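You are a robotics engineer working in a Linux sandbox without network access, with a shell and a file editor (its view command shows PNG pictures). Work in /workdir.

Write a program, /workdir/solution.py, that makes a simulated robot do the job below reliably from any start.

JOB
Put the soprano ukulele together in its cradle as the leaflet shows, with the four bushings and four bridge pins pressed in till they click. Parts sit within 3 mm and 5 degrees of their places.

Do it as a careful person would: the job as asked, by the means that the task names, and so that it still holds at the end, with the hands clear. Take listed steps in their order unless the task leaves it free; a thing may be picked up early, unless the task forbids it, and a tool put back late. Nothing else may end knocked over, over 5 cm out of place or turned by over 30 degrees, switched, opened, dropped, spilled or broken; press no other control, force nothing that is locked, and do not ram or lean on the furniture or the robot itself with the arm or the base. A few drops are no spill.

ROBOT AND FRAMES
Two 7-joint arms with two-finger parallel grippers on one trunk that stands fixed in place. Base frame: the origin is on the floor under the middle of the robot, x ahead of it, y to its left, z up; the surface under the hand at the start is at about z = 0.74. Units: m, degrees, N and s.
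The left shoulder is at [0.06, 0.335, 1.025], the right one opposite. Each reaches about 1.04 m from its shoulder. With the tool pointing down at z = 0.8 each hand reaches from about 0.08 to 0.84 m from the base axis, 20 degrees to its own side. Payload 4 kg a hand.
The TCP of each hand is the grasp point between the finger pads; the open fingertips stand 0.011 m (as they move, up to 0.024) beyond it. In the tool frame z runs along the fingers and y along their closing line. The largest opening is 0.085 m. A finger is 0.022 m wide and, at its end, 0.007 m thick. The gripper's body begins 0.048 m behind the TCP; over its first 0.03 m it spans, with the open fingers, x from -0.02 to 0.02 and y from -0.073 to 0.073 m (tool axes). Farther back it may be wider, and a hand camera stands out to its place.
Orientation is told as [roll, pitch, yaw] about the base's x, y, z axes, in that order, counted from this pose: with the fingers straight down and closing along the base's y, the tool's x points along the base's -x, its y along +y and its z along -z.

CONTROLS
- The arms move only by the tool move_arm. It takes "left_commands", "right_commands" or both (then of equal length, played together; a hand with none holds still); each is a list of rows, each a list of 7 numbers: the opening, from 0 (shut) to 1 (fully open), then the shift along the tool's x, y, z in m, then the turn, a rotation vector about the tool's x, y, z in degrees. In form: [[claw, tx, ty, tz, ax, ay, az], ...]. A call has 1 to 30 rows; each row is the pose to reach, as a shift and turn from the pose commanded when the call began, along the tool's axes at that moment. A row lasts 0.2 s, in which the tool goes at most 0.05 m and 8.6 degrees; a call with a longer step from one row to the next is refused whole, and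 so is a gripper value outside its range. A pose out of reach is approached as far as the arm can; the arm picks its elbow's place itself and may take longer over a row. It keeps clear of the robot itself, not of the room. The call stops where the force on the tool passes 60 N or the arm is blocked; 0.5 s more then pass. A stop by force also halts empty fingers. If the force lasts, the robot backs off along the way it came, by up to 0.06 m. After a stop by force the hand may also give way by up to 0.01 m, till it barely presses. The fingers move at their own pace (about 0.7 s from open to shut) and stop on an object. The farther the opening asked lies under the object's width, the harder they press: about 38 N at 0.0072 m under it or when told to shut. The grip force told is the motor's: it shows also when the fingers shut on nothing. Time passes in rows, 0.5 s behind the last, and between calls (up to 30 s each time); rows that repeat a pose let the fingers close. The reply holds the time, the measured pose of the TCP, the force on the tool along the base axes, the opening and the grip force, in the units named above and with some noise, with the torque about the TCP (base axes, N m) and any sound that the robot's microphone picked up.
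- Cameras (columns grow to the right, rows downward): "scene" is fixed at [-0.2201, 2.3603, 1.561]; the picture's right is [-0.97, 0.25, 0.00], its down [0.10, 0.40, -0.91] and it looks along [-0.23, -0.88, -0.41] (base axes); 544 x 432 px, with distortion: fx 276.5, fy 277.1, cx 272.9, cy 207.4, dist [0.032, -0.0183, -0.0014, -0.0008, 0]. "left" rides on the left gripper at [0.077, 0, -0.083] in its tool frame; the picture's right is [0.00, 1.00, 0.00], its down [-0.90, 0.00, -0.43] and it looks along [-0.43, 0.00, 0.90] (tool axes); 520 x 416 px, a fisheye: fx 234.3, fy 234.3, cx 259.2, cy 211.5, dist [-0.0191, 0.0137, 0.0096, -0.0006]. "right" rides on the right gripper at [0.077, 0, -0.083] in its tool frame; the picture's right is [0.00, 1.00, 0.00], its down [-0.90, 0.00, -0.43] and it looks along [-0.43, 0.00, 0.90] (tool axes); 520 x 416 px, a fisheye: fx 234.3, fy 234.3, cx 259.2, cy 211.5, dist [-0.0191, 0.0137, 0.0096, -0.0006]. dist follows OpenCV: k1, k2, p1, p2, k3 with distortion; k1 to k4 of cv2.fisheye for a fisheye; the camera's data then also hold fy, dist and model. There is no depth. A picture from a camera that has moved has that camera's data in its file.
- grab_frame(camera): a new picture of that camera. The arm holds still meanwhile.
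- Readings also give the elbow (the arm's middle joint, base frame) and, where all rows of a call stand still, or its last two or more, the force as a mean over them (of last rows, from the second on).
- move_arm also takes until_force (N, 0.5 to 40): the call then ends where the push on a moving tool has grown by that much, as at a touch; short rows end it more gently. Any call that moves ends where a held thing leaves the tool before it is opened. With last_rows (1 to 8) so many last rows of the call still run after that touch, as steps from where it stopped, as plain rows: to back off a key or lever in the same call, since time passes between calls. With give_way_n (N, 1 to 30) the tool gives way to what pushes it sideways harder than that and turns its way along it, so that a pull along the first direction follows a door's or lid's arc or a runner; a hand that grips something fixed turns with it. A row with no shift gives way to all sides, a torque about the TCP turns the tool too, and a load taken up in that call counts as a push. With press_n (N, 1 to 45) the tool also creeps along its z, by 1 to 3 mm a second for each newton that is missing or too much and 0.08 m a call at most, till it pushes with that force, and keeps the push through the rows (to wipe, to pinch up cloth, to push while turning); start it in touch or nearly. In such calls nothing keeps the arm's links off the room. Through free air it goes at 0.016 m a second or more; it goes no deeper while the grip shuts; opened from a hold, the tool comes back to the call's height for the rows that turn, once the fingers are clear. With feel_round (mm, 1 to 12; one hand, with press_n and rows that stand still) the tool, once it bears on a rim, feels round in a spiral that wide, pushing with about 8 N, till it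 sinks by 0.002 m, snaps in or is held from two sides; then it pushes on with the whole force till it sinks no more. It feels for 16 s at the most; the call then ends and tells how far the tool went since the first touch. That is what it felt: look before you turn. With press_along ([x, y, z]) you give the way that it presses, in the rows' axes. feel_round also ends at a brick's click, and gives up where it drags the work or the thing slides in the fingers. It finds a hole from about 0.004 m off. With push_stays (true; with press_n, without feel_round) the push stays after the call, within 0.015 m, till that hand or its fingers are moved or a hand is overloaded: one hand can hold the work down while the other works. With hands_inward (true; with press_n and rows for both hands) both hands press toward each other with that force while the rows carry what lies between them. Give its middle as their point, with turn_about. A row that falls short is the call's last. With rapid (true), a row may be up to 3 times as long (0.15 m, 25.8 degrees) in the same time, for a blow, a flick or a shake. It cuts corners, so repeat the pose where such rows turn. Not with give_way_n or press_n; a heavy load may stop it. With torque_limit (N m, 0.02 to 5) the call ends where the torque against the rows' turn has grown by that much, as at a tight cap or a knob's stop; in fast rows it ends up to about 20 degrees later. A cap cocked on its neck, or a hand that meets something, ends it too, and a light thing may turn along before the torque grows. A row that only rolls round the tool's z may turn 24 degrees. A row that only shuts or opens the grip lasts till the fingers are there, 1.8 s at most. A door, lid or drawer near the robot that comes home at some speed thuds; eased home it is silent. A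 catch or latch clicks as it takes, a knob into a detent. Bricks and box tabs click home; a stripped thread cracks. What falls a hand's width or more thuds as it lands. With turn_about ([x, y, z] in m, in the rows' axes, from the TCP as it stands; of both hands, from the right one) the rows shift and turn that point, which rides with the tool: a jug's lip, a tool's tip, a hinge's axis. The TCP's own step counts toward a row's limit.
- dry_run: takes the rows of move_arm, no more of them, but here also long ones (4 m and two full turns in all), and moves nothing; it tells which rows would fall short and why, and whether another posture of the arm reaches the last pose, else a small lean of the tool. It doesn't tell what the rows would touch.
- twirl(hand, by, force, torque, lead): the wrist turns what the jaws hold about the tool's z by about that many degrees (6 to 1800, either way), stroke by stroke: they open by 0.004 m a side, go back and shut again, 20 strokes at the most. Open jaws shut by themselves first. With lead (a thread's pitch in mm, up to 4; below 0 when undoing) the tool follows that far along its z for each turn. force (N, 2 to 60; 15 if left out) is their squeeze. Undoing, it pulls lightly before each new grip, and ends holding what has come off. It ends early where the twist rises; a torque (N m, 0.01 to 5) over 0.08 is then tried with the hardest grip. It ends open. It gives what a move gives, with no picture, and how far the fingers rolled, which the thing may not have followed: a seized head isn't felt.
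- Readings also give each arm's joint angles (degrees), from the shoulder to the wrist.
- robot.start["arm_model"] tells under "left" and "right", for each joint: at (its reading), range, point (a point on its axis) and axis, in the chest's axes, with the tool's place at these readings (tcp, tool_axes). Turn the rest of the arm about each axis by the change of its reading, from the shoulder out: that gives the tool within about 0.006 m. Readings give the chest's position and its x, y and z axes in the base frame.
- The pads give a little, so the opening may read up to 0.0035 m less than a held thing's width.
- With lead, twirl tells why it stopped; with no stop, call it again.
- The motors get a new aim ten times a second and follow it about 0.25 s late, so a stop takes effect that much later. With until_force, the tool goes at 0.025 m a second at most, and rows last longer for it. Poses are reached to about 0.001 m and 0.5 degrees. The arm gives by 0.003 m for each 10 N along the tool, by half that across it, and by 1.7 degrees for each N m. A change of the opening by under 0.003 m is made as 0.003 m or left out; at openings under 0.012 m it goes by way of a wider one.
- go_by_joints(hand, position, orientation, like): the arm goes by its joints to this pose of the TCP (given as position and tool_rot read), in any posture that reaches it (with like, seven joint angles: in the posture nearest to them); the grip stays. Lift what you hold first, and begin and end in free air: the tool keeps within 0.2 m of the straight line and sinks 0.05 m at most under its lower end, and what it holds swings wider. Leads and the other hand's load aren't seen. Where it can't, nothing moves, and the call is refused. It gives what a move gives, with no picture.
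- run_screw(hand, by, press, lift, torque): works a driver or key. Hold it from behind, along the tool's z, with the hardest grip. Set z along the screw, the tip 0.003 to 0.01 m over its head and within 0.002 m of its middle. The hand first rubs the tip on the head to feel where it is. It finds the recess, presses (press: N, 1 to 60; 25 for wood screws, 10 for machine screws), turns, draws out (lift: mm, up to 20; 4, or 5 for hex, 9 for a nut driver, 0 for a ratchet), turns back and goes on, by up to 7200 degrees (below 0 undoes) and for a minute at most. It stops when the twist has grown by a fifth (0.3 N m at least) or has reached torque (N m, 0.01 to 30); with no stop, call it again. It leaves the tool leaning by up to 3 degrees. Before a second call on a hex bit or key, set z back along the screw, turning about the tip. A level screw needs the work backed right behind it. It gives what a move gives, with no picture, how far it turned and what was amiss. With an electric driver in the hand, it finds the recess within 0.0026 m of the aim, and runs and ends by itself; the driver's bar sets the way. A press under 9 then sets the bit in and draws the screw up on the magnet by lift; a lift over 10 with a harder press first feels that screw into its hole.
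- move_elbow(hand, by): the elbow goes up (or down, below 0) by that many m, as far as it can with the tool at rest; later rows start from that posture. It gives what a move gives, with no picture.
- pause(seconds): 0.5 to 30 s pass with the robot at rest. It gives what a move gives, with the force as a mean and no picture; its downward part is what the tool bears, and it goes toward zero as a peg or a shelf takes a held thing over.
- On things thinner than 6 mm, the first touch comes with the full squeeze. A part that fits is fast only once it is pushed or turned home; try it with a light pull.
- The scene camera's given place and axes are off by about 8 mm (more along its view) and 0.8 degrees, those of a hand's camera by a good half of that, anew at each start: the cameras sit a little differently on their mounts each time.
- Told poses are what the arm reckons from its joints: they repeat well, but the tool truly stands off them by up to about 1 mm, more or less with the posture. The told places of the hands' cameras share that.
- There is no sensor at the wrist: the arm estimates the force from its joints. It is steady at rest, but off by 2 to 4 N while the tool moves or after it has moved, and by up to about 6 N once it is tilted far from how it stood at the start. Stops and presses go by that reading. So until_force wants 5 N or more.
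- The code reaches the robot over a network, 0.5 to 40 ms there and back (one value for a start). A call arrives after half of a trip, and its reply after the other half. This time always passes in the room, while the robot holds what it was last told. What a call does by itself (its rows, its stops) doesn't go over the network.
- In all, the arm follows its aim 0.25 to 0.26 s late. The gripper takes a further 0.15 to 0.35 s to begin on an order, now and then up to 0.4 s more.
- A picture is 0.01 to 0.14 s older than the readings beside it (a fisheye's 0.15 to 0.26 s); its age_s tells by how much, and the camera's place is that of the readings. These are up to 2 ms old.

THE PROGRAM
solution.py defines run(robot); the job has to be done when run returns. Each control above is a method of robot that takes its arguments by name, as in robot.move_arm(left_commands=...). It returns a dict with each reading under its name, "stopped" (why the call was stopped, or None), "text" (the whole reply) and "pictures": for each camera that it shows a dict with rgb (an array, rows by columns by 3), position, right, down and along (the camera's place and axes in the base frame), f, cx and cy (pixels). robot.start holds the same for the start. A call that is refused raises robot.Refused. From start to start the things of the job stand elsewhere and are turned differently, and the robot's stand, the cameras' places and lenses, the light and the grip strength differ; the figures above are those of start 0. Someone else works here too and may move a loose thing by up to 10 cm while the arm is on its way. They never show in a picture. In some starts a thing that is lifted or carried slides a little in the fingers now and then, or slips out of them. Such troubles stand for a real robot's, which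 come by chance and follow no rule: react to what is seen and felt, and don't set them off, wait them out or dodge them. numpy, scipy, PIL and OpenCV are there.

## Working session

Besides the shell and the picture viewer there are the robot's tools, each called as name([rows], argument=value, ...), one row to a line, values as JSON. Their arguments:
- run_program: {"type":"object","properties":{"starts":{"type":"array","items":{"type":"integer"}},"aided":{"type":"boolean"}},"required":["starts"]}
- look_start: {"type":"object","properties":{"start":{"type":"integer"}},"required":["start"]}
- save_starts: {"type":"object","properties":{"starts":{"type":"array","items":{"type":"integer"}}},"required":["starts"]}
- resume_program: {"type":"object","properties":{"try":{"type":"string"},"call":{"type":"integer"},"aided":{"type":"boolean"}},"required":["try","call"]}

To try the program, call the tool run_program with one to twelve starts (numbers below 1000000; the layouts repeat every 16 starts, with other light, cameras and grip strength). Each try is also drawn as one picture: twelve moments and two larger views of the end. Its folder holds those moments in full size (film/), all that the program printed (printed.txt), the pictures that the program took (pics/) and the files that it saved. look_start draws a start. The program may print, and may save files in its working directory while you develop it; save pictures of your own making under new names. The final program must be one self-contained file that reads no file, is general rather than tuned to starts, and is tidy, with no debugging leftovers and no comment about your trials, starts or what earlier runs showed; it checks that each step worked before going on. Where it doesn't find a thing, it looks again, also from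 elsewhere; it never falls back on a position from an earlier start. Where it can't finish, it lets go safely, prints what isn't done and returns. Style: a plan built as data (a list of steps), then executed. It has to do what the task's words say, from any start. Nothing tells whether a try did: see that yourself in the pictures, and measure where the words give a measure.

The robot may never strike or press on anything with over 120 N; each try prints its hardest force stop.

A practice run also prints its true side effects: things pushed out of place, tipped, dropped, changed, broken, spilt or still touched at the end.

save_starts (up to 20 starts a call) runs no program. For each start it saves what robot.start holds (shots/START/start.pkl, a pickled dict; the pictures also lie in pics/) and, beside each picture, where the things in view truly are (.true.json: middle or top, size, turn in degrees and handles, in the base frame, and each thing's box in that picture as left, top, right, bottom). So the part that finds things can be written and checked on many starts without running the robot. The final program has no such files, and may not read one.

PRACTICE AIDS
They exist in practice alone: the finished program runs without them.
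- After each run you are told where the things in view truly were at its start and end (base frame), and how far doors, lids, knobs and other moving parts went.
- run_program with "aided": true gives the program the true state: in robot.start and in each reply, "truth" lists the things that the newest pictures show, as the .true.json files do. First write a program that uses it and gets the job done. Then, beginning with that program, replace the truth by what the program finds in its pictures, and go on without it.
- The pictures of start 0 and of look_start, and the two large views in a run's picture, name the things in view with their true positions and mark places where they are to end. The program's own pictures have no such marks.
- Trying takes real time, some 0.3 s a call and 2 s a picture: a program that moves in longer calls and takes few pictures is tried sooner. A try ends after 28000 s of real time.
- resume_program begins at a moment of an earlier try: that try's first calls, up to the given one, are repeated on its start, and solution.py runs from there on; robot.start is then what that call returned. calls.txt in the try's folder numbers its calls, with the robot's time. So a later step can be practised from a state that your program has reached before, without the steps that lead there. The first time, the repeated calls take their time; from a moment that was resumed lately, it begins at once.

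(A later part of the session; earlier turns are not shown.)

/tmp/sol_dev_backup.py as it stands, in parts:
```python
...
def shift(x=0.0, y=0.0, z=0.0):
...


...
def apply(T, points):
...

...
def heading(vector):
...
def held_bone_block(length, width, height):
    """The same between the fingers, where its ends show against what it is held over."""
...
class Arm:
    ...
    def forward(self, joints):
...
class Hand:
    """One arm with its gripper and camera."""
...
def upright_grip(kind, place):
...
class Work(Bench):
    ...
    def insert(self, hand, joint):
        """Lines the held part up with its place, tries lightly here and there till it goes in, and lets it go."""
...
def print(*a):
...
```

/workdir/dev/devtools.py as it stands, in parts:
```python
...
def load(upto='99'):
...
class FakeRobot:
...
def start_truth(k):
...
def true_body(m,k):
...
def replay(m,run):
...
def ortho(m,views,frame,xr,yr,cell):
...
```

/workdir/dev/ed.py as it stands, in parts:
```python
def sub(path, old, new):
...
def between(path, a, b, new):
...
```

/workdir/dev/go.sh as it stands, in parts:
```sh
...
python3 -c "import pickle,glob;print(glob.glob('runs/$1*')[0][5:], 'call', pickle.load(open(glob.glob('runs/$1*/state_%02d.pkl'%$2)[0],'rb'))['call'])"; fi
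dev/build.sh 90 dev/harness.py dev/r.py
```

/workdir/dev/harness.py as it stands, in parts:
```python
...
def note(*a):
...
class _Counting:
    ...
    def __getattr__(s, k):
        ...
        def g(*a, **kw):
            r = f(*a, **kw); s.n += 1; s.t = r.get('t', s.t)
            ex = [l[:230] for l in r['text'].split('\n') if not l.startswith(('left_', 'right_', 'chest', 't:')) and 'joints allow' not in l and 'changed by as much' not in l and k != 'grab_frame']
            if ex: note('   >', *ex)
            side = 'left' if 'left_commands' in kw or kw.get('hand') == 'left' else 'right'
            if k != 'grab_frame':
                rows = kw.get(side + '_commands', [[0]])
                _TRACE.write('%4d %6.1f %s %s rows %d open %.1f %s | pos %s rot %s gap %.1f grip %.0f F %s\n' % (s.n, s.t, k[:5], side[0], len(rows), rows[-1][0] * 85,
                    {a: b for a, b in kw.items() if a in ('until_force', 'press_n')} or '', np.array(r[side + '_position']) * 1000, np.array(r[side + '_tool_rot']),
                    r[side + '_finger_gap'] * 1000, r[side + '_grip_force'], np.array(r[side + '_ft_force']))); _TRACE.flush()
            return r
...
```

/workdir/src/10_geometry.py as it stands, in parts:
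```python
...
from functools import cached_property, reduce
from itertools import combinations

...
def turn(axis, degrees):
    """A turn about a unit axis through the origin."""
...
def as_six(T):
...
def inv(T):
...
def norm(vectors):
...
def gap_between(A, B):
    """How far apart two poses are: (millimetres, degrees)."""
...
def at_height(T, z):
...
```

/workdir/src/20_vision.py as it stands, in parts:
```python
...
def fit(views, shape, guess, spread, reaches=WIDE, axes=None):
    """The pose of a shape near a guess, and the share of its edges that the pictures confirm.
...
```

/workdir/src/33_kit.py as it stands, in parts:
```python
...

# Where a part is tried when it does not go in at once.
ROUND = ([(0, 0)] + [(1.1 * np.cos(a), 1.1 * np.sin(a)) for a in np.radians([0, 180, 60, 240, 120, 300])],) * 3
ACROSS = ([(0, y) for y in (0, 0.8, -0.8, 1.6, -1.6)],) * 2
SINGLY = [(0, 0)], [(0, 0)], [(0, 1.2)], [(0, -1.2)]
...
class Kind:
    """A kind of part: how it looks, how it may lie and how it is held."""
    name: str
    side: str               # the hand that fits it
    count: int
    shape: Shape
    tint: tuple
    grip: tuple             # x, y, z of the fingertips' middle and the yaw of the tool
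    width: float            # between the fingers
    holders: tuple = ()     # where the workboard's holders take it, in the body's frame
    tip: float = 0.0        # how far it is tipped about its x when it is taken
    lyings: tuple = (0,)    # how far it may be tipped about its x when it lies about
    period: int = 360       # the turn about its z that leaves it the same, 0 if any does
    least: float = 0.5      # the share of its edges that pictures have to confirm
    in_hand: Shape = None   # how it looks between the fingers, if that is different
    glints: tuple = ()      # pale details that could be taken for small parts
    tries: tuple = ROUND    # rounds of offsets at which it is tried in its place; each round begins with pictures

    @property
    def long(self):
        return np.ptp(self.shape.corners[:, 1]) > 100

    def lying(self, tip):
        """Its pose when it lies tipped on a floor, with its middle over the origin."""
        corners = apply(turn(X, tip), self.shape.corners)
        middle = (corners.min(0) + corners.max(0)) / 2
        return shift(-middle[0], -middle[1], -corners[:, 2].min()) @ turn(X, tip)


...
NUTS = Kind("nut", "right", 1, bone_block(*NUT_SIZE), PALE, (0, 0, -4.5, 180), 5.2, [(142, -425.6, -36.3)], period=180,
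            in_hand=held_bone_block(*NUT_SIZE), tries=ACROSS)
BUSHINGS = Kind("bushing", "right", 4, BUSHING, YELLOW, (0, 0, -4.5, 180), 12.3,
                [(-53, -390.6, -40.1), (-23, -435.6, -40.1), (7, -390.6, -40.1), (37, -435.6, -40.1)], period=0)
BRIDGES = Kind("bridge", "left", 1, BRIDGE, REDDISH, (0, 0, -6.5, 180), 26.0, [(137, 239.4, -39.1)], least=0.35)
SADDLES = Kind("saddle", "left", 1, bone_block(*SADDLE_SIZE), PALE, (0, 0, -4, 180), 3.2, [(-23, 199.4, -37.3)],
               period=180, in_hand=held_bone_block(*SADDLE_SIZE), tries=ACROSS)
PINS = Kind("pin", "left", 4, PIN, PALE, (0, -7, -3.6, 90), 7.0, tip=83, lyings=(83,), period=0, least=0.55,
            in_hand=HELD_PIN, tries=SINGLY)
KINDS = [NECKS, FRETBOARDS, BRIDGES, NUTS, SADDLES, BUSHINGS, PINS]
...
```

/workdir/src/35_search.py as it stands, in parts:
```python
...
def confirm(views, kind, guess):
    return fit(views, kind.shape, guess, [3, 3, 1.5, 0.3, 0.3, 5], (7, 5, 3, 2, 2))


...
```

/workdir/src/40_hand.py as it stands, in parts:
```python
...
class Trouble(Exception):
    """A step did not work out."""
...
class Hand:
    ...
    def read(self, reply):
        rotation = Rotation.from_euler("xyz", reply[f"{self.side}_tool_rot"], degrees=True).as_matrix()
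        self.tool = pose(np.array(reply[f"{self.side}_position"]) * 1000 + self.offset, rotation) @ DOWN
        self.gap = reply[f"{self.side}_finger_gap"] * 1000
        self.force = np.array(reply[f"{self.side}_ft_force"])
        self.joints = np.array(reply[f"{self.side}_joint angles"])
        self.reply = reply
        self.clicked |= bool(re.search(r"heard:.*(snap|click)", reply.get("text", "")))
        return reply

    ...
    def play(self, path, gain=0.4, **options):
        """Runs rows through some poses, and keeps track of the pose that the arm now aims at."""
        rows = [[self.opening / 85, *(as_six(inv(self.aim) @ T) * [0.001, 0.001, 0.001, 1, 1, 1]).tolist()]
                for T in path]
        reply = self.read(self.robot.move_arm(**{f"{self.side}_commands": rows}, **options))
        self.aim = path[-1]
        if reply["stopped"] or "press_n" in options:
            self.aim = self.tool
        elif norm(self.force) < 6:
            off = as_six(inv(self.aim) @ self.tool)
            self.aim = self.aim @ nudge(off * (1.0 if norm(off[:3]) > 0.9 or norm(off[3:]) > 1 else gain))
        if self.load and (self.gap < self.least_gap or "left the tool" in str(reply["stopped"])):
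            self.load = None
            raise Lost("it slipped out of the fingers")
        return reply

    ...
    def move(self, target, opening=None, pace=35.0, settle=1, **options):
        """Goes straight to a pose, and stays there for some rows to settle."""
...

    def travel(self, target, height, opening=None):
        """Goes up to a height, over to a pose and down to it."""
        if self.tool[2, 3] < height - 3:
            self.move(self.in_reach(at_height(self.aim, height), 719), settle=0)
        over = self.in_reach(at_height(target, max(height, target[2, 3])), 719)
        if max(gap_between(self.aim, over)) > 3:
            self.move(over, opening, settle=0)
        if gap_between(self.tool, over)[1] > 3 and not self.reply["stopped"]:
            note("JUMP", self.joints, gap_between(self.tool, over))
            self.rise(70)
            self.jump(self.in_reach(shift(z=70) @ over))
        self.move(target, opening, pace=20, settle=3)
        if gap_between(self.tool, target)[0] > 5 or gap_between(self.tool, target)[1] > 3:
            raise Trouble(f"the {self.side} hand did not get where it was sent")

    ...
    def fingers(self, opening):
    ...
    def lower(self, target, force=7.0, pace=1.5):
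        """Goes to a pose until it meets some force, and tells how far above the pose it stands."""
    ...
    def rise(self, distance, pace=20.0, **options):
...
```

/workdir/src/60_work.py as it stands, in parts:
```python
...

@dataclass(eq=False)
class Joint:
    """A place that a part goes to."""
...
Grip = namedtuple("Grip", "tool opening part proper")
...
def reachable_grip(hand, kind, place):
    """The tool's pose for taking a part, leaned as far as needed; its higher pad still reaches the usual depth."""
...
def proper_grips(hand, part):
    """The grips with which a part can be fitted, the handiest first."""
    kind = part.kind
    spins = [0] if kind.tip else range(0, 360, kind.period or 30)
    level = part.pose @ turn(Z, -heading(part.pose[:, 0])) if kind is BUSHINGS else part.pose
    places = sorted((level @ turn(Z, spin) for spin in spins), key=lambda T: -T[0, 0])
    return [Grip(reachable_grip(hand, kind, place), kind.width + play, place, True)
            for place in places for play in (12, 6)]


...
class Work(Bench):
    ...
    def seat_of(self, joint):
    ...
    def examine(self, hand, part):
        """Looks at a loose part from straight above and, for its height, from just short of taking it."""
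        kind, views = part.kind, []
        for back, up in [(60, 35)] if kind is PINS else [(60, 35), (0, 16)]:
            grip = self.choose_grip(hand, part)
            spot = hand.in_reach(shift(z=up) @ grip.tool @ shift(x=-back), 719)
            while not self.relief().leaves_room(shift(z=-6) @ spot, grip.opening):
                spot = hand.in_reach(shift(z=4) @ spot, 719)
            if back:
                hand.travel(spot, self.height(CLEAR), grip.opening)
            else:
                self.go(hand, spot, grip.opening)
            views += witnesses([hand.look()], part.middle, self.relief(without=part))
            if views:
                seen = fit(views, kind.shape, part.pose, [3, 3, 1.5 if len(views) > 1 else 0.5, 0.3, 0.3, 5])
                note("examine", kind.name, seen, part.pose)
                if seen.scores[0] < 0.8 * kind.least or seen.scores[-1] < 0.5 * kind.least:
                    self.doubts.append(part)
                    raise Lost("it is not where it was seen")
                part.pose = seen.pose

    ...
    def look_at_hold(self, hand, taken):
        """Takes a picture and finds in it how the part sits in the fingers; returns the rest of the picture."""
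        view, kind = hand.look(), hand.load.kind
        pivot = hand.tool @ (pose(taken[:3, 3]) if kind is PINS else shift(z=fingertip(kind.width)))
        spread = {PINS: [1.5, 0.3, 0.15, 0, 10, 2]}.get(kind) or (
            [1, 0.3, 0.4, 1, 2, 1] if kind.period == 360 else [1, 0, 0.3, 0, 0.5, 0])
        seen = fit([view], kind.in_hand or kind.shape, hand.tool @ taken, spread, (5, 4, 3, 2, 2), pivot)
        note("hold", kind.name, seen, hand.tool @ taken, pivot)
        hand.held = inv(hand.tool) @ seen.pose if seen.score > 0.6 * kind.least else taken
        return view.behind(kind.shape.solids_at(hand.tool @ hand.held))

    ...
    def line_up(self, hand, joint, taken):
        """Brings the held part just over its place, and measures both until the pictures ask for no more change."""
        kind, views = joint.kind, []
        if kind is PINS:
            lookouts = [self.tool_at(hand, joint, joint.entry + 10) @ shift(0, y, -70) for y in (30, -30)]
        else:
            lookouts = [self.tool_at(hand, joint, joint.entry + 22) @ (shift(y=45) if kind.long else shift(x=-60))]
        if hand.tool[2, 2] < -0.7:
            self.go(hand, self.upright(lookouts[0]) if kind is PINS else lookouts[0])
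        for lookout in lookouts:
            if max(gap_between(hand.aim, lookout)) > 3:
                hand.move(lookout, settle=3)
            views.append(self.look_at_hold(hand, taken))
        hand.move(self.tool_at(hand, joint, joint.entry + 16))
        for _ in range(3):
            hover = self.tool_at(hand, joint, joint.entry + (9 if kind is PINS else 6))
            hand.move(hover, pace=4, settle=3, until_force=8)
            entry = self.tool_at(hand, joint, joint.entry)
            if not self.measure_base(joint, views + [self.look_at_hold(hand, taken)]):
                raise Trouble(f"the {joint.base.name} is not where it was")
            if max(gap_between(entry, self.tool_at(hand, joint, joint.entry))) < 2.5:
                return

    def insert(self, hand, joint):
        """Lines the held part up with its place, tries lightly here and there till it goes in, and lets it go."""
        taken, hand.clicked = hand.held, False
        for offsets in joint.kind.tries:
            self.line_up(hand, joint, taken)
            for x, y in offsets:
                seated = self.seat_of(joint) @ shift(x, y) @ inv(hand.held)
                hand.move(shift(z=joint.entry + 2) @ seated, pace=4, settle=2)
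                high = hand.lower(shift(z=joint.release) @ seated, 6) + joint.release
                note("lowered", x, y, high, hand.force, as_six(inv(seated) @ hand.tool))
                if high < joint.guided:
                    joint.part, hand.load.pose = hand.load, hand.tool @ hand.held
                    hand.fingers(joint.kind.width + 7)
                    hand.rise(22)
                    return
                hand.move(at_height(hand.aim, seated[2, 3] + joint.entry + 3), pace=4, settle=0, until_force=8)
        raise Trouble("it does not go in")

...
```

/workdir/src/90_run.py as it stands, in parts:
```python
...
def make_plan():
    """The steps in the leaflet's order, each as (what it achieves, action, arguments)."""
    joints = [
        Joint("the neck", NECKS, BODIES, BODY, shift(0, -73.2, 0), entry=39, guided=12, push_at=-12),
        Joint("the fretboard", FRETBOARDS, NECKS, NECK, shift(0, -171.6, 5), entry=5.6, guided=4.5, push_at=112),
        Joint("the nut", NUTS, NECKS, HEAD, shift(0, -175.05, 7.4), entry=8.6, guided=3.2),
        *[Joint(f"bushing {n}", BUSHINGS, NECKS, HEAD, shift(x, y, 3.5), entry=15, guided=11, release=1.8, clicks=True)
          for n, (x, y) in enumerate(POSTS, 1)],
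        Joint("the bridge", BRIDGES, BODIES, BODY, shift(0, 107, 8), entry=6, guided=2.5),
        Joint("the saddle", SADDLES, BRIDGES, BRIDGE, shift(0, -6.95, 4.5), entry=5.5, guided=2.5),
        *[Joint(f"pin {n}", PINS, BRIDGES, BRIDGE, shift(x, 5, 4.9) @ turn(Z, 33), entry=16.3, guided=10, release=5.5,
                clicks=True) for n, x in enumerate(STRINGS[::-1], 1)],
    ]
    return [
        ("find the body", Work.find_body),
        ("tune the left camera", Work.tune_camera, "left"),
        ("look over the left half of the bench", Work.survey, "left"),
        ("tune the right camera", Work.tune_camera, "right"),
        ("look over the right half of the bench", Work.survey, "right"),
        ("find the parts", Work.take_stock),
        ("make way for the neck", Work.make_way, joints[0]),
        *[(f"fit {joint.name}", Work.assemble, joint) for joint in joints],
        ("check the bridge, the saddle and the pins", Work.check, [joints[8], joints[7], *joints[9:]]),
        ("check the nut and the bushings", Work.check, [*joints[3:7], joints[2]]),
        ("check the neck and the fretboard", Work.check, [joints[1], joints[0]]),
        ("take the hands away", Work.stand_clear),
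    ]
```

```bash
cd /workdir && grep -v "^ *[0-9]* *[0-9.]* *>" runs/032_start5/notes.txt | sed -n 1,16p | cut -c1-420; cat > dev/t.py <<'E'
import sys; sys.path.insert(0,'dev')
from devtools import *
m=load(); V,more=replay(m,'032_start5'); print(len(V), more['body'][:3,3])
B=more['body']
o=ortho(m,V[4:8]+V[12:16],B@m.shift(z=-55),(-250,330),(-560,450),0.8)
o=np.ascontiguousarray(np.rot90(o))
cv2.imwrite('v/a.png',o[...,::-1])
for t in V[12].entry['truth']: print(t['name'],np.array(t['centre'])*1000-B[:3,3],t['yaw'],t['tilt'],t.get('size'))
E
OMP_NUM_THREADS=1 python3 dev/t.py
```

```text
   0    0.0 ==== step 0 find the body real 0
   0    0.0 ==== step 1 tune the left camera real 5
  14   23.8 ==== step 2 look over the left half of the bench real 19
  27   41.6 ==== step 3 tune the right camera real 27
  43   71.1 ==== step 4 look over the right half of the bench real 41
  56   90.0 ==== step 5 find the parts real 51
  56   90.0 [('fretboard', [152.0, -45.0, -42.0]), ('bridge', [138.0, 240.0, -39.0]), ('nut', [141.0, -426.0, -38.0]), ('saddle', [-23.0, 201.0, -38.0]), ('bushing', [-54.0, -391.0, -40.0]), ('bushing', [-24.0, -436.0, -40.0]), ('bushing', [5.0, -391.0, -40.0]), ('bushing', [35.0, -436.0, -40.0]), ('neck', [169.0, -394.0, -20.0]), ('pin', [91.0, 185.0, -51.0]), ('pin', [-138.0, 229.0, -63.0]), ('pin', [-108.0, 268.0,
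  56   90.0 ==== step 6 make way for the neck real 64
  56   90.0 ==== step 7 fit the neck real 64
  56   90.0 PRINT The neck: there is no room for the fingers beside the neck.
  56   90.0 TROUBLE [ -39.31 -139.92  110.04    0.14 -179.98   -0.63]
  58   99.0 PRINT The neck: there is no room for the fingers beside the neck.
  58   99.0 TROUBLE [ -39.02 -139.92  135.57    0.17 -180.     -0.47]
  60  101.0 PRINT The neck: there is no room for the fingers beside the neck.
  60  101.0 TROUBLE [ -39.42 -140.02  160.47    0.17 -180.     -0.47]
  62  103.1 PRINT The neck: there is no room for the fingers beside the neck.
16 [632.09 161.   808.24]
ukulele neck [ 168.91 -266.    -38.24] 90.0 4 [0.285, 0.095, 0.052]
fretboard [152.91  60.   -43.24] -90.0 0 [0.211, 0.044, 0.005]
bone nut [ 142.91 -426.    -42.24] -90.0 0 [0.005, 0.034, 0.011]
bridge [137.91 239.   -43.24] -90.0 0 [0.026, 0.072, 0.008]
bone saddle [-22.09 199.   -42.24] -90.0 0 [0.003, 0.054, 0.01]
bridge pin [-130.09  230.    -65.24] 90.0 83 [0.007, 0.007, 0.025]
bridge pin [-134.09  290.    -65.24] -144.0 83 [0.007, 0.007, 0.025]
bridge pin [-104.09  274.    -65.24] 158.0 90 [0.007, 0.007, 0.025]
bridge pin [ 82.91 185.   -52.24] 99.0 83 [0.007, 0.007, 0.025]
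tuner bushing [ -52.09 -391.    -44.24] -90.0 0 [0.012, 0.012, 0.007]
tuner bushing [ -22.09 -436.    -44.24] -90.0 0 [0.012, 0.012, 0.007]
tuner bushing [   7.91 -391.    -44.24] -90.0 0 [0.012, 0.012, 0.007]
tuner bushing [  37.91 -436.    -44.24] -90.0 0 [0.012, 0.012, 0.007]
ukulele workboard [ 52.91 -91.   -41.24] -90.0 0 [0.76, 0.3, 0.054]
soprano ukulele body [  0.91  44.   -24.24] -90.0 0 [0.234, 0.169, 0.063]
ukulele leaflet [337.91 -90.    64.76] -90.0 0 [0.42, 0.193, 0.265]
```

View /workdir/v/a.png

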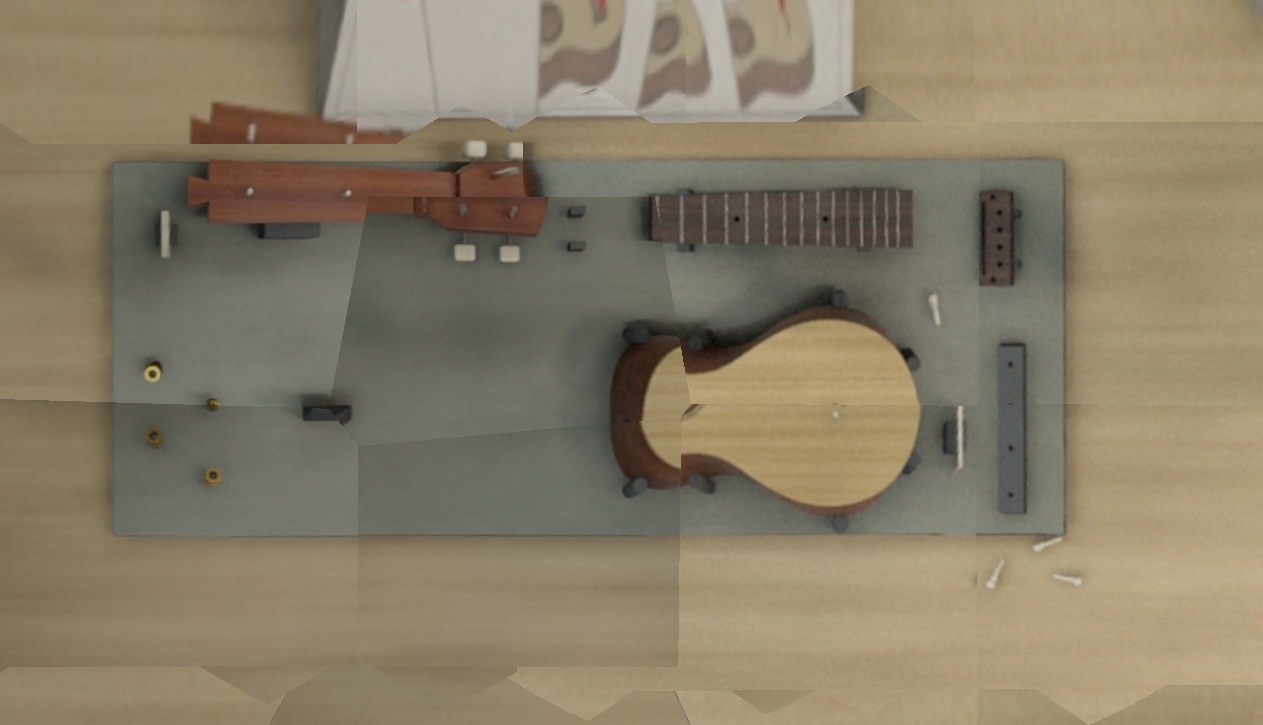

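```bash
cd /workdir && cat > dev/e.py <<'E'
import sys; sys.path.insert(0,'dev')
from ed import *
sub('dev/harness.py', """gap %.1f grip %.0f F %s\\n' %""", """gap %.1f grip %.0f F %s elb %.0f j %s\\n' %""")
sub('dev/harness.py', """np.array(r[side + '_ft_force']))); _TRACE""", """np.array(r[side + '_ft_force']), r[side + '_elbow'][2] * 1000, np.round(r[side + '_joint angles']).astype(int))); _TRACE""")

sub('src/10_geometry.py','from itertools import combinations','from itertools import combinations, product')
K='src/33_kit.py'
between(K,'# Where a part is tried','@dataclass(eq=False)\nclass Kind','''
def ring(radius, x=0.0, first=0):
    """Offsets (x, y, spin) at a point and round it."""
    return [(x, 0, 0)] + [(x + radius * np.cos(a), radius * np.sin(a), 0)
                          for a in np.radians(first + np.array([0, 180, 60, 240, 120, 300]))]


def grid(xs, ys, spins, count):
    """So many offsets (x, y, spin) mixed from some values of each, which are given with the likeliest first."""
    return sorted(product(xs, ys, spins),
                  key=lambda o: (1.5 * xs.index(o[0])) ** 2 + ys.index(o[1]) ** 2 + (1.5 * spins.index(o[2])) ** 2)[:count]


''')
sub(K,'    tries: tuple = ROUND    # rounds of offsets at which it is tried in its place; each round begins with pictures',
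      '    tries: tuple = (ring(1.1),) * 2     # rounds of offsets at which it is tried in its place')
sub(K,'''    def lying(self, tip):''','''    @property
    def slides(self):
        """Shifts along a long part, over which its looks and its grip change little."""
        return [shift(y=y) for y in ((0, -8, 8, -16, 16, -24, 24) if self.long else (0,))]

    def lying(self, tip):''')
sub(K,'in_hand=held_bone_block(*NUT_SIZE), tries=ACROSS)','in_hand=held_bone_block(*NUT_SIZE),\n            tries=(grid([0], [0, 0.4, -0.4, -0.8, 0.8, -1.2, 1.2], [0, 1, -1], 12),) * 2)')
sub(K,'(37, -435.6, -40.1)], period=0)','(37, -435.6, -40.1)], period=0,\n                tries=(ring(1.1, -0.5, 180),) * 2)')
sub(K,'in_hand=held_bone_block(*SADDLE_SIZE), tries=ACROSS)','in_hand=held_bone_block(*SADDLE_SIZE),\n               tries=(grid([-0.3, -1.2, 0.6], [0, -0.5, 0.5, -1, 1], [0, 0.7, -0.7], 24),) * 2)')
sub(K,'in_hand=HELD_PIN, tries=SINGLY)','in_hand=HELD_PIN, tries=(ring(0.9, 0, 90), ring(1.3, 0, 0)))')

V='src/20_vision.py'
open(V,'a').write('''

def best_fit(views, shape, guess, starts, *settings):
    """The best of the fits that begin at some shifts from a guess."""
    fits = [fit(views, shape, guess @ start, *settings) for start in starts]
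    best = max(fits, key=lambda found: found.score)
    return fits[0] if fits[0].score > best.score - 0.02 else fit(views, shape, best.pose, *settings)
''')
S='src/35_search.py'
sub(S,'return fit(views, kind.shape, guess, [3, 3, 1.5, 0.3, 0.3, 5], (7, 5, 3, 2, 2))','return best_fit(views, kind.shape, guess, kind.slides, [3, 3, 1.5, 0.3, 0.3, 5], (7, 5, 3, 2, 2))')

H='src/40_hand.py'
sub(H,'elif norm(self.force) < 6:','elif norm(self.force) < 10:')
sub(H,'''        self.reply = reply
''','''        self.elbow = reply[f"{self.side}_elbow"][2] * 1000
        self.reply = reply
''')
sub(H,'''    def travel(self, target, height''','''    def poise(self, target, **options):
        """Goes to a pose as exactly as it can, with the elbow well above the bench."""
        self.move(target, settle=2, **options)
        if self.elbow < self.arm.shoulder[2] - 60:
            self.read(self.robot.move_elbow(hand=self.side, by=0.2))
            note("elbow", self.elbow, self.joints, as_six(inv(target) @ self.tool))
        for _ in range(3):
            if gap_between(self.tool, target)[0] > 0.35 and not self.reply["stopped"]:
                self.play([target] * 2, gain=0.7)

    def travel(self, target, height''')

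W='src/60_work.py'
sub(W,'''    return [Grip(reachable_grip(hand, kind, place), kind.width + play, place, True)
            for place in places for play in (12, 6)]''','''    return [Grip(reachable_grip(hand, kind, place @ slide @ slide), kind.width + play, place, True)
            for place in places for slide in kind.slides for play in (12, 6)]''')
sub(W,'seen = fit(views, kind.shape, part.pose, [3, 3, 1.5 if','seen = best_fit(views, kind.shape, part.pose, kind.slides, [3, 3, 1.5 if')
sub(W,'seen = fit([view], kind.in_hand or kind.shape, hand.tool @ taken, spread, (5, 4, 3, 2, 2), pivot)',
      'seen = best_fit([view], kind.in_hand or kind.shape, hand.tool @ taken, kind.slides[:3], spread, (5, 4, 3, 2, 2), pivot)')
between(W,'            for x, y in offsets:','        raise Trouble("it does not go in")','''            for x, y, spin in offsets:
                seated = self.seat_of(joint) @ shift(x, y) @ turn(Z, spin) @ inv(hand.held)
                hand.poise(shift(z=joint.entry + 2) @ seated, pace=4)
                note("poised", as_six(inv(shift(z=joint.entry + 2) @ seated) @ hand.tool), hand.elbow)
                high = hand.lower(shift(z=joint.release) @ seated, 6) + joint.release
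                note("lowered", x, y, spin, high, hand.force, as_six(inv(seated) @ hand.tool))
                if high < joint.guided:
                    if high > joint.release + 2.5 and joint.clicks:
                        high = hand.lower(at_height(hand.tool, seated[2, 3] + joint.release), 9) + joint.release
                        note("again", high, hand.force, as_six(inv(seated) @ hand.tool))
                    joint.part, hand.load.pose = hand.load, hand.tool @ hand.held
                    hand.fingers(joint.kind.width + 7)
                    hand.rise(22)
                    return
                hand.move(at_height(hand.aim, seated[2, 3] + joint.entry + 3), pace=4, settle=0, until_force=8)
''')
sub(W,'hand.move(hover, pace=4, settle=3, until_force=8)','hand.poise(hover, pace=4, until_force=8)')
sub('src/90_run.py','entry=16.3, guided=10,','entry=16.3, guided=14.3,')
E
python3 dev/e.py && dev/go.sh 032_start4 16 19
```

```text
032_start4 call 336
1747 solution.py
```

resume_program(try="032_start4", call=336, aided=true)

```text
start 4: the program ran to its end; ended at 896 s after 265 calls; force stops 0; side effects: none; picture: runs/034_start4/film.png
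truly, at the start (base frame, m): ukulele neck middle [0.728, -0.176, 0.779], turned -90.0 degrees; fretboard middle [0.735, 0.12, 0.765], turned -90.0 degrees; bone nut middle [0.725, -0.365, 0.766], turned -90.0 degrees; bridge middle [0.72, 0.3, 0.765], turned -90.0 degrees; bone saddle middle [0.56, 0.26, 0.766], turned -90.0 degrees; bridge pin middle [0.475, 0.353, 0.743], turned 153.0 degrees; bridge pin middle [0.467, 0.324, 0.743], turned -135.0 degrees; bridge pin middle [0.524, 0.397, 0.743], turned -168.0 degrees; tuner bushing middle [0.53, -0.33, 0.764], turned -90.0 degrees; tuner bushing middle [0.56, -0.375, 0.764], turned -90.0 degrees; tuner bushing middle [0.59, -0.33, 0.764], turned -90.0 degrees; tuner bushing middle [0.62, -0.375, 0.764], turned -90.0 degrees; soprano ukulele body middle [0.583, 0.105, 0.784], turned -90.0 degrees; ukulele workboard middle [0.635, -0.03, 0.767], turned -90.0 degrees
truly, at the end (base frame, m): ukulele neck middle [0.584, -0.14, 0.794], turned -90.0 degrees; fretboard middle [0.584, -0.077, 0.81], turned -90.0 degrees; bone nut middle [0.585, -0.186, 0.81], turned -90.0 degrees; bridge middle [0.582, 0.169, 0.812], turned -90.0 degrees; bone saddle middle [0.582, 0.162, 0.816], turned -90.0 degrees; bridge pin middle [0.576, 0.174, 0.812], turned 143.0 degrees; bridge pin middle [0.471, 0.315, 0.743], turned -125.0 degrees; bridge pin middle [0.602, 0.174, 0.812], turned 142.0 degrees; bridge pin middle [0.589, 0.174, 0.812], turned -129.0 degrees; tuner bushing middle [0.6, -0.219, 0.808], turned -90.0 degrees; tuner bushing middle [0.568, -0.219, 0.808], turned -90.0 degrees; tuner bushing middle [0.6, -0.254, 0.808], turned -65.0 degrees; tuner bushing middle [0.568, -0.254, 0.808], turned -90.0 degrees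; soprano ukulele body middle [0.583, 0.106, 0.784], turned -90.0 degrees; teal t-shirt middle [0.608, -0.681, 0.772], its own corners (two of the hem, then the upper outer ends) [[0.529, -0.685, 0.741], [0.601, -0.677, 0.741], [0.657, -0.779, 0.741], [0.553, -0.604, 0.741]], the middle of its top edge [0.692, -0.703, 0.745], 20% lying open; ukulele workboard middle [0.635, -0.03, 0.767], turned -90.0 degrees
The pin: something is in the way of the fingers.
The pin: it is not where it was seen.
The pin: something is in the way of the fingers.
The pin: something is in the way of the fingers.
The pin: something is in the way of the fingers.
The pin: something is in the way of the fingers.
The pin: something is in the way of the fingers.
The pin: there is no room for the fingers beside the pin.
The pin: there is no room for the fingers beside the pin.
The pin: there is no room for the fingers beside the pin.
The pin: there is no room for the fingers beside the pin.
The pin: there is no room for the fingers beside the pin.
The pin: there is no room for the fingers beside the pin.
The pin: there is no room for the fingers beside the pin.
The pin: there is no room for the fingers beside the pin.
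step 19 .py", line 1597, in assemble
    raise Trouble("it went wrong every time")
<run_path>.Trouble: it went wrong every time
```

```bash
cd /workdir && grep -v "hold pin\|heard" runs/034_start4/notes.txt | cut -c1-170 | head -75; grep "rot \[ *-*[0-9.]* *8[0-9]" runs/034_start4/trace.txt | head -24 | sed 's/open.*| pos/pos/; s/gap.*F/F/' | cut -c1-170
```

```text
 337  448.9 ==== step 16 fit pin 1 real 0
 340  454.1 examine pin [ 0.55 -0.19  0.65 -0.02  0.8   0.1 ] [0.9] #0
 344  460.3 floor 0.41 [-2.6  0.1  9.6]
 346  462.9 grip 7.20 -0.82
 356  478.5    > left hand out of reach, approached as far as the arm can: row 1
 356  478.5 elbow 949.00 [-61.5 101.1 -67.4 112.3 -65.9  13.6 176.5] [ 0.21  0.15  0.11  0.17 -0.16 -0.05]
 357  478.5 base bridge [-0.42  0.   -1.95  0.03  0.02  0.16] [0.69 0.81 0.31] #3
 359  481.0    > left hand out of reach, approached as far as the arm can: row 1
 359  481.0 elbow 946.00 [-61.5 101.6 -67.2 112.1 -65.2  12.8 176.2] [ 0.6   0.01  0.19  0.01  0.22 -0.06]
 362  483.7 poised [ 0.5   0.41  0.06  0.01 -0.13  0.17] 936.80
 363  486.2 lowered 0 0 0 6.89 [-1.1  3.4  3.6] [ 6.86 -0.19 -0.71 -0.09  0.44 -0.01]
 372  497.5 base bridge [ 0.06  0.38 -1.74 -0.01  0.01 -0.09] [0.84 0.74] #5
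 375  503.0 touch 6.28 0.00 [0.6 1.4 1. ]
 376  508.7 pushed 26 0.08 0.00 [-0.9  0.5  3.6] 34.00 True
 378  510.7 ==== step 17 fit pin 2 real 56
 382  522.2 examine pin [-0.29 -0.12  0.1  -0.02  0.39  0.05] [0.86] #6
 386  528.5 floor 0.15 [-1.   0.6  7.6]
 388  531.2 grip 6.80 -1.00
 398  550.5    > left hand out of reach, approached as far as the arm can: row 1
 398  550.5 elbow 929.10 [-63.9 104.  -69.7 114.4 -57.5   9.  169.2] [-0.07 -0.19 -0.31 -0.17  0.05  0.14]
 400  551.4 base bridge [-0.41 -0.34 -1.97  0.01  0.01 -0.18] [0.76 0.81 0.16] #9
 402  554.1    > left hand out of reach, approached as far as the arm can: row 1
 402  554.1 elbow 933.90 [-63.2 103.2 -67.6 113.9 -63.2  11.2 175. ] [ 0.3   0.03  0.5   0.01  0.29 -0.01]
 405  556.9 poised [-0.76 -0.54 -0.5   0.02 -0.11  0.17] 926.90
 406  559.1 lowered 0 0 0 10.37 [-1.1  3.5 -3. ] [10.35 -0.42 -0.62  0.02  0.09  0.07]
 407  560.7 again 7.37 [-0.6  4.5  1.7] [ 7.34 -0.28 -0.78  0.02  0.29  0.13]
 416  572.0 base bridge [ 0.72 -0.2  -1.55  0.    0.01  0.13] [0.81 0.7 ] #11
 419  577.6 touch 4.99 0.00 [-0.5  0.6  0.4]
 420  583.1 pushed 26 0.09 0.00 [-0.3  0.4  1.8] 33.60 True
 422  585.1 ==== step 18 fit pin 3 real 124
 425  591.9 examine pin [ 0.51 -0.16  0.69 -0.   -0.22 -0.02] [0.96] #12
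 428  596.9 PRINT The pin: something is in the way of the fingers.
 428  596.9 TROUBLE [-110.91  294.8   -39.37   -5.97 -179.7    -0.01]
 441  627.8 examine pin [ 0.33 -0.01  0.14 -0.    0.14  0.02] [0.] #15
 441  627.8 PRINT The pin: it is not where it was seen.
 441  627.8 TROUBLE [   1.87 -192.16   35.81 -131.18 -123.22    0.77]
 453  649.6 examine pin [0.66 0.01 0.41 0.01 0.21 0.03] [0.87] #18
 456  654.4 PRINT The pin: something is in the way of the fingers.
 456  654.4 TROUBLE [-111.31  293.3   -39.27   -5.82 -179.8     0.15]
 468  677.3 examine pin [ 0.61 -0.03  0.47  0.01  0.08  0.02] [0.94] #21
 471  681.9 PRINT The pin: something is in the way of the fingers.
 471  681.9 TROUBLE [-111.01  294.1   -39.07    5.66  179.91   -0.  ]
 483  704.7 examine pin [ 0.53 -0.08  0.48  0.    0.26  0.04] [0.89] #24
 486  709.5 PRINT The pin: something is in the way of the fingers.
 486  709.5 TROUBLE [-111.61  294.1   -39.47    5.66  179.91   -0.  ]
 498  732.3 examine pin [ 0.62 -0.02  0.28  0.    0.35  0.05] [0.86] #27
 501  737.1 PRINT The pin: something is in the way of the fingers.
 501  737.1 TROUBLE [-110.61  294.4   -39.57   -5.82 -179.81   -0.01]
 513  760.1 examine pin [ 0.45 -0.16  0.9   0.01  0.2   0.03] [0.92] #30
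 516  765.1 PRINT The pin: something is in the way of the fingers.
 516  765.1 TROUBLE [-111.21  294.4   -40.87   -5.97 -179.79    0.47]
 528  788.6 examine pin [ 0.07 -0.02  0.33  0.01 -0.03  0.  ] [0.93] #33
 532  794.9 floor 0.53 [-2.1  0.5  8.7]
 534  797.4 grip 25.20 -1.03
 544  812.8 examine pin [ 0.48  0.02 -0.96 -0.01 -0.13 -0.02] [0.96] #34
 548  819.1 floor -0.03 [-0.5 -0.2  2.6]
 550  821.5 grip 7.20 0.40
 560  837.0    > left hand out of reach, approached as far as the arm can: row 1
 560  837.0 elbow 924.90 [-65.5 104.6 -70.7 117.3 -60.3   5.6 172.6] [ 0.4   0.13 -0.31  0.01  0.14  0.11]
 564  839.8 base bridge [-0.6   0.37 -1.67  0.01  0.02 -0.4 ] [0.84 0.79 0.8 ] #37
 566  842.4    > left hand out of reach, approached as far as the arm can: row 1
 566  842.4 elbow 930.10 [-65.1 103.8 -69.3 116.6 -57.9   6.8 170.2] [-0.68  0.42 -0.1  -0.1  -0.24  0.23]
 569  845.1 poised [ 0.1   0.81 -0.3  -0.1  -0.24  0.2 ] 930.10
 570  847.7 lowered 0 0 0 6.63 [-1.7  3.1  3. ] [ 6.61 -0.27 -0.49  0.27  0.18 -0.39]
 579  858.7 base bridge [-0.14  0.1  -1.74  0.01  0.01  0.51] [0.77 0.7 ] #39
 582  864.0 touch 6.17 0.00 [-0.5  0.6  2. ]
 583  869.8 pushed 26 0.07 0.00 [ 0.1 -0.5  3. ] 34.10 True
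 585  871.8 ==== step 19 fit pin 4 real 320
 585  871.8 PRINT The pin: there is no room for the fingers beside the pin.
 585  871.8 TROUBLE [  -8.34  113.71   60.03  127.63 -126.53    0.22]
 587  875.0 PRINT The pin: there is no room for the fingers beside the pin.
 587  875.0 TROUBLE [  -8.24  113.81   84.73  127.63 -126.53    0.22]
 589  878.0 PRINT The pin: there is no room for the fingers beside the pin.
 589  878.0 TROUBLE [  -7.44  113.81  109.53  127.63 -126.53    0.22]
 591  880.9 PRINT The pin: there is no room for the fingers beside the pin.
 350  471.4 move_ l rows 15 pos [528.9 231.4 865.4] rot [ -1.6  83.3 121.6] F [ 0.1  3.7 -1.2] elb 949 j [-74 101 -71 122  -9   6 120]
 352  473.0 move_ l rows 5 pos [579.5 264.  866. ] rot [  1.3  82.9 124.1] F [-1.9  3.4 -1.2] elb 973 j [-71  98 -72 111 -10  16 117]
 354  474.4 move_ l rows 4 pos [591.3 189.5 861.5] rot [-19.2  87.4 104. ] F [-1.7  4.1 -2.1] elb 896 j [-64 109 -76 113  -7   5 120]
 355  475.7 move_ l rows 4 pos [591.2 189.9 855. ] rot [-19.5  87.4 103.7] F [-0.8  3.9 -1.3] elb 891 j [-64 109 -76 112  -6   6 121]
 356  478.5 move_ l rows 1 pos [591.3 189.9 855.1] rot [-19.6  87.4 103.6] F [-2.   3.9 -1.5] elb 949 j [-62 101 -67 112 -66  14 176]
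 358  480.0 move_ l rows 4 pos [591.1 189.5 848.1] rot [-14.2  86.7 109. ] F [-0.5  3.5 -0.5] elb 939 j [-62 102 -68 112 -62  12 173]
 359  481.0 move_ l rows 1 pos [591.2 189.5 848.2] rot [-14.   86.7 109.2] F [-0.8  3.4 -1.2] elb 946 j [-62 102 -67 112 -65  13 176]
 360  481.9 move_ l rows 2 pos [591.1 189.6 848.2] rot [-14.3  86.7 108.9] F [-0.9  3.5 -1.2] elb 943 j [-62 102 -68 112 -64  12 175]
 361  482.8 move_ l rows 2 pos [591.  189.7 846.9] rot [-15.8  86.3 107.4] F [-1.8  4.2 -0.2] elb 940 j [-62 102 -68 112 -62  11 174]
 362  483.7 move_ l rows 2 pos [590.8 189.4 848.1] rot [-16.2  86.3 107. ] F [-1.2  4.  -1.7] elb 937 j [-62 103 -69 112 -60  10 172]
 363  486.2 move_ l rows 10 pos [591.  190.  836.2] rot [-15.7  86.9 107.4] F [-1.1  3.4  3.6] elb 908 j [-63 107 -70 111 -43   9 158]
 364  487.6 move_ l rows 2 pos [591.1 190.1 834.5] rot [ -7.4  86.7 115.7] F [-1.1  3.3 -1.1] elb 909 j [-63 107 -70 111 -43   9 157]
 365  488.7 move_ l rows 3 pos [591.3 190.1 856.6] rot [ -7.8  86.7 115.3] F [-0.6  3.6 -3.3] elb 922 j [-63 105 -72 113 -44   7 156]
 392  544.5 move_ l rows 15 pos [515.3 231.3 863.7] rot [  0.4  82.8 123.6] F [-0.6  2.2 -1.7] elb 968 j [-74  99 -68 124 -41   7 151]
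 394  546.1 move_ l rows 5 pos [565.6 264.3 864.2] rot [  0.3  82.8 123.4] F [-2.2  2.2 -2.1] elb 1021 j [-70  91 -64 113 -42  19 148]
 396  547.5 move_ l rows 4 pos [578.2 190.3 859.5] rot [  2.8  86.9 125.8] F [-3.   3.  -1.2] elb 916 j [-65 106 -73 115 -41   6 153]
 397  548.8 move_ l rows 4 pos [578.  190.5 852.4] rot [  2.4  86.9 125.4] F [-2.1  2.9 -1.7] elb 912 j [-65 106 -72 114 -40   6 153]
 398  550.5 move_ l rows 1 pos [578.1 190.5 852.6] rot [  2.5  86.9 125.5] F [-1.7  2.8 -1.1] elb 929 j [-64 104 -70 114 -58   9 169]
 399  551.4 move_ l rows 2 pos [577.9 190.3 852.7] rot [  1.9  86.9 125.4] F [-2.2  4.  -1.3] elb 920 j [-64 105 -71 115 -58   7 170]
 401  552.9 move_ l rows 4 pos [578.3 189.2 845.7] rot [  2.1  86.9 125.1] F [-2.   2.5 -1.3] elb 919 j [-64 105 -70 114 -53   8 166]
 402  554.1 move_ l rows 1 pos [578.3 189.2 845.7] rot [  1.8  86.9 124.8] F [-2.2  2.6 -3. ] elb 934 j [-63 103 -68 114 -63  11 175]
 403  555.0 move_ l rows 2 pos [578.2 189.4 845.7] rot [  2.2  86.9 125.2] F [-2.3  2.8 -2.8] elb 932 j [-63 104 -68 114 -62  11 174]
 404  555.9 move_ l rows 2 pos [578.2 189.3 845.9] rot [  3.5  86.2 126.5] F [-1.7  2.1 -1.4] elb 931 j [-64 104 -69 114 -60   9 172]
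 405  556.9 move_ l rows 2 pos [578.2 190.4 844.7] rot [ -1.5  86.5 121.5] F [-2.   1.7 -2.4] elb 927 j [-64 104 -69 114 -58   9 170]
```

```bash
cd /workdir && cat > dev/t.py <<'E'
import sys; sys.path.insert(0,'dev')
from devtools import *
from scipy import optimize
m=load(); R=FakeRobot(4); h=m.Hand(R,'left'); A=h.arm
print(A.range.T, A.at); print(A.points, A.wrist)
def elbow(j):
    T=np.eye(4)
    for p,a,q in list(zip(A.points,A.axes,j-A.at))[:3]:
        s=m.turn(a,q); s[:3,3]=p-s[:3,:3]@p; T=T@s
    return m.apply(T,A.points[3])
held=m.inv(m.upright_grip(m.PINS,np.eye(4)))
for B in ((583,-50),(583,60),(632,161)):
  for yaw in (0,33,60,90,120):
    T=m.shift(B[0],B[1]+112,808+13+8)@m.turn(m.Z,yaw)@m.inv(held)
    out=[]
    for j3 in (-60,-30,0,30):
      for j5,j6,j7 in ((-90,60,150),(90,-60,0),(90,60,0),(-90,-60,-150),(0,-60,90)):
        def f(j):
            e=m.as_six(m.inv(T)@A.forward(j)); return np.r_[e[:3],3*e[3:],(j[2]-j3)/2]
        r=optimize.least_squares(f,np.array([0,50,j3,60,j5,j6,j7],float),bounds=(A.range[:,0]+2,A.range[:,1]-2),max_nfev=60)
        if r.cost<1 and not any(abs(r.x-o).max()<3 for o in out): out.append(r.x)
    print(B,yaw,'heading %.0f'%m.heading(T[:3,2]))
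    for o in out: print('    ',o.round().astype(int),elbow(o).round())
E
OMP_NUM_THREADS=1 python3 dev/t.py | head -120
```

```text
[[-175. -126. -175.    2. -175. -117. -175.]
 [ 175.  126.  175.  145.  175.  117.  175.]] [ -6.96  30.17 -42.83  77.83  20.31  79.74 144.49]
[[  60.   330.   896.3]
 [  59.4  335.3 1024.7]
 [ 163.5  354.5 1206.6]
 [ 265.3  362.2 1390.6]
 [ 429.1  237.9 1355.7]
 [ 513.8  177.2 1336.9]
 [ 513.7  177.  1169.4]] [   0.      0.14 -309.5 ]
(583, -50) 0 heading -90
     [-37  90 -60  84 -23  47 125] [ 392.  588. 1027.]
     [-37  90 -60  84 157 -47 -55] [ 392.  588. 1027.]
     [-24  76 -30  84 -59  64 148] [ 431.  499. 1128.]
     [-24  76 -30  84 121 -65 -32] [ 431.  499. 1129.]
     [ -7  71   0  85 -81  86 156] [ 454.  381. 1163.]
     [ -7  71   0  85  99 -86 -24] [ 454.  381. 1163.]
     [  11   74   30   86 -101  109  156] [ 460.  259. 1135.]
     [  11   74   30   86   79 -109  -25] [ 460.  259. 1135.]
(583, -50) 33 heading -57
     [-43  95 -60 119  51 -28  53] [359. 624. 994.]
     [ -43   95  -60  119 -129   29 -127] [360. 624. 995.]
     [-24  74 -30 120  62 -61  23] [ 426.  501. 1143.]
     [ -24   74  -30  120 -118   61 -157] [ 426.  501. 1143.]
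     [ -1  67   0 121  58 -87   7] [ 448.  344. 1188.]
     [  -2   67    0  121 -122   87 -173] [ 448.  346. 1188.]
     [  22   72   30  121 -134  111  168] [ 435.  185. 1151.]
     [  22   72   30  121   46 -111  -12] [ 435.  186. 1151.]
(583, -50) 60 heading -30
     [-24 103 -60 133  25 -84  79] [431. 506. 932.]
     [ -24  103  -60  133 -155   85 -101] [432. 505. 934.]
     [  -2   79  -30  134   19 -101   38] [ 472.  351. 1107.]
     [  -2   79  -30  134 -161  101 -142] [ 472.  350. 1108.]
     [  23   71    0  134    7 -109    3] [ 428.  178. 1159.]
     [  49   77   30  135   -7 -109  -33] [ 336.   26. 1117.]
(583, -50) 90 heading -0
     [  30   75  -30  122  -41 -112   13] [ 413.  132. 1140.]
     [  30   74  -30  122  139  112 -167] [ 412.  131. 1140.]
     [ 54  68   0 123 -53 -89  -8] [ 295.   20. 1185.]
     [ 77  73  30 124 -56 -64 -26] [ 156.  -61. 1148.]
(583, -50) 120 heading 30
     [  42   75  -30   91  -75 -108   21] [ 363.   61. 1138.]
     [  42   75  -30   91  105  108 -159] [ 363.   61. 1138.]
     [ 61  69   0  92 -93 -84  19] [ 256.  -11. 1174.]
     [  61   69    0   92   87   84 -161] [ 257.  -11. 1174.]
     [  80   73   30   93 -112  -60   24] [ 139.  -66. 1144.]
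     [  80   73   30   93   68   60 -156] [ 139.  -66. 1144.]
(583, 60) 0 heading -90
     [-46  91 -60  78 -15  60 120] [ 345.  640. 1025.]
     [-46  91 -60  78 165 -60 -60] [ 345.  640. 1026.]
     [-34  77 -30  79 -48  73 142] [ 396.  565. 1120.]
     [-34  77 -30  79 132 -73 -38] [ 396.  565. 1120.]
     [-18  72   0  80 -71  92 153] [ 439.  459. 1153.]
     [-18  72   0  79 109 -92 -27] [ 439.  459. 1153.]
     [ -1  76  30  80 -91 114 157] [ 468.  347. 1126.]
     [  -1   76   30   80   89 -114  -23] [ 468.  347. 1126.]
(583, 60) 33 heading -57
     [-60  94 -60 116  95 -18  12] [ 264.  697. 1003.]
     [ -60   94  -60  116  -86   18 -168] [ 264.  697. 1003.]
     [-41  74 -30 116  83 -55  10] [ 359.  600. 1146.]
     [ -41   74  -30  117  -97   55 -170] [ 359.  600. 1147.]
     [-19  67   0 117  75 -84   4] [ 425.  460. 1190.]
     [   5   72   32  118 -116  113  173] [ 461.  301. 1150.]
     [   4   72   30  118   64 -112   -6] [ 460.  309. 1154.]
(583, 60) 60 heading -30
     [-51 107 -60 137  29 -62  86] [310. 648. 908.]
     [ -51  107  -60  137 -151   62  -94] [311. 648. 910.]
     [-28  81 -30 137  39 -88  46] [ 425.  529. 1091.]
     [ -28   81  -30  137 -141   88 -134] [ 426.  528. 1091.]
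     [  -2   73    0  138   34 -110   17] [ 463.  347. 1145.]
     [  -1   73    0  138 -147  110 -163] [ 463.  346. 1145.]
(583, 60) 90 heading -0
     [  39   72    0  136  -40 -105  -18] [ 377.   84. 1153.]
     [ 64  78  30 137 -43 -82 -43] [ 245.  -38. 1110.]
(583, 60) 120 heading 30
     [  32   73  -30  110  -70 -110    9] [ 405.  124. 1149.]
     [  32   73  -30  110  110  110 -171] [ 405.  124. 1149.]
     [ 53  67   0 111 -83 -83   3] [ 296.   24. 1190.]
     [ 75  71  30 111 -95 -55   2] [ 171.  -54. 1156.]
(632, 161) 0 heading -90
     [-45  93 -60  55 -12  81 115] [ 349.  636. 1008.]
     [-45  93 -60  55 168 -81 -65] [ 349.  635. 1009.]
     [-37  83 -30  56 -41  89 130] [ 390.  587. 1076.]
     [-37  83 -30  56 139 -89 -50] [ 390.  586. 1076.]
     [-25  79   0  57 -66 102 140] [ 431.  512. 1102.]
     [ -25   79    0   56  113 -102  -40] [ 431.  512. 1102.]
(632, 161) 33 heading -57
     [-65  91 -60 100 -40  29 143] [ 232.  714. 1025.]
     [-65  91 -60 100 140 -29 -37] [ 233.  714. 1025.]
     [-49  74 -30 100 -76  56 166] [ 320.  638. 1146.]
     [-49  74 -30 100 104 -56 -14] [ 320.  638. 1146.]
     [-29  68   0 101 -93  82 169] [ 398.  523. 1185.]
     [-29  68   0 101  87 -82 -11] [ 398.  523. 1185.]
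     [  -9   72   30  102 -108  108  164] [ 455.  397. 1153.]
     [  -9   72   30  102   72 -108  -16] [ 455.  398. 1153.]
(632, 161) 60 heading -30
     [-65  98 -60 126  38 -38  68] [230. 711. 972.]
     [ -65   98  -60  126 -142   38 -112] [230. 711. 973.]
     [-44  76 -30 126  53 -68  32] [ 346.  620. 1132.]
     [ -44   76  -30  126 -127   68 -148] [ 346.  619. 1132.]
     [-20  68   0 127  50 -93  12] [ 425.  472. 1179.]
     [ -20   68    0  127 -130   93 -168] [ 425.  471. 1179.]
     [   4   74   30  128 -141  115  169] [ 464.  311. 1140.]
     [   4   74   30  128   39 -115  -11] [ 464.  311. 1140.]
(632, 161) 90 heading -0
     [ -35  105  -60  135   22 -105   78] [388. 573. 921.]
     [ -35  105  -60  135 -158  105 -102] [389. 573. 923.]
     [ -13   80  -30  135    3 -114   31] [ 462.  429. 1100.]
     [  13   72    0  136  -14 -111   -6] [ 452.  247. 1153.]
     [ 38  78  30 137 -24 -99 -40] [ 387.   79. 1110.]
(632, 161) 120 heading 30
     [  15   74  -30  117  -55 -111   10] [ 451.  234. 1146.]
     [  15   74  -30  117  125  111 -170] [ 451.  234. 1147.]
     [ 37  67   0 117 -67 -85  -4] [ 372.  100. 1190.]
     [ 60  72  30 118 -73 -57 -15] [ 266.  -13. 1154.]
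```

```bash
cd /workdir && cat > dev/t.py <<'E'
import sys; sys.path.insert(0,'dev')
from devtools import *
m=load()
for k in range(16):
    T=start_truth(k); 
    try: B=true_body(m,k)[:3,3]
    except Exception as e: print(k,'no body'); continue
    out=[]
    for n,ts in T.items():
        if any(s in n for s in ('ukulele','fretboard','bone','bridge','bushing')): continue
        for t in ts:
            c=np.array(t['centre'])*1000-B
            if -400<c[0]<400 and 250<c[1]<800 and c[2]>-100: out.append('%s(%d,%d top %d r%d)'%(n.split()[-1],c[0],c[1],c[2]+t['size'][2]*500,np.hypot(*t['size'][:2])*500))
    print(k,B[:2].round(),' '.join(out)[:260])
E
OMP_NUM_THREADS=1 python3 dev/t.py
```

```text
0 [583.  61.] 
1 [633.  11.] 
2 [633.  61.] 
3 [583.  61.] 
4 [583.  61.] 
5 [633. 161.] 
6 [583.  11.] 
7 [633. 111.] 
8 [633. 111.] 
9 [583.  61.] 
10 [583.  61.] 
11 [583.  61.] 
12 [583. 161.] 
13 [633.  11.] 
14 [633. 111.] 
15 [633. 111.] 
```

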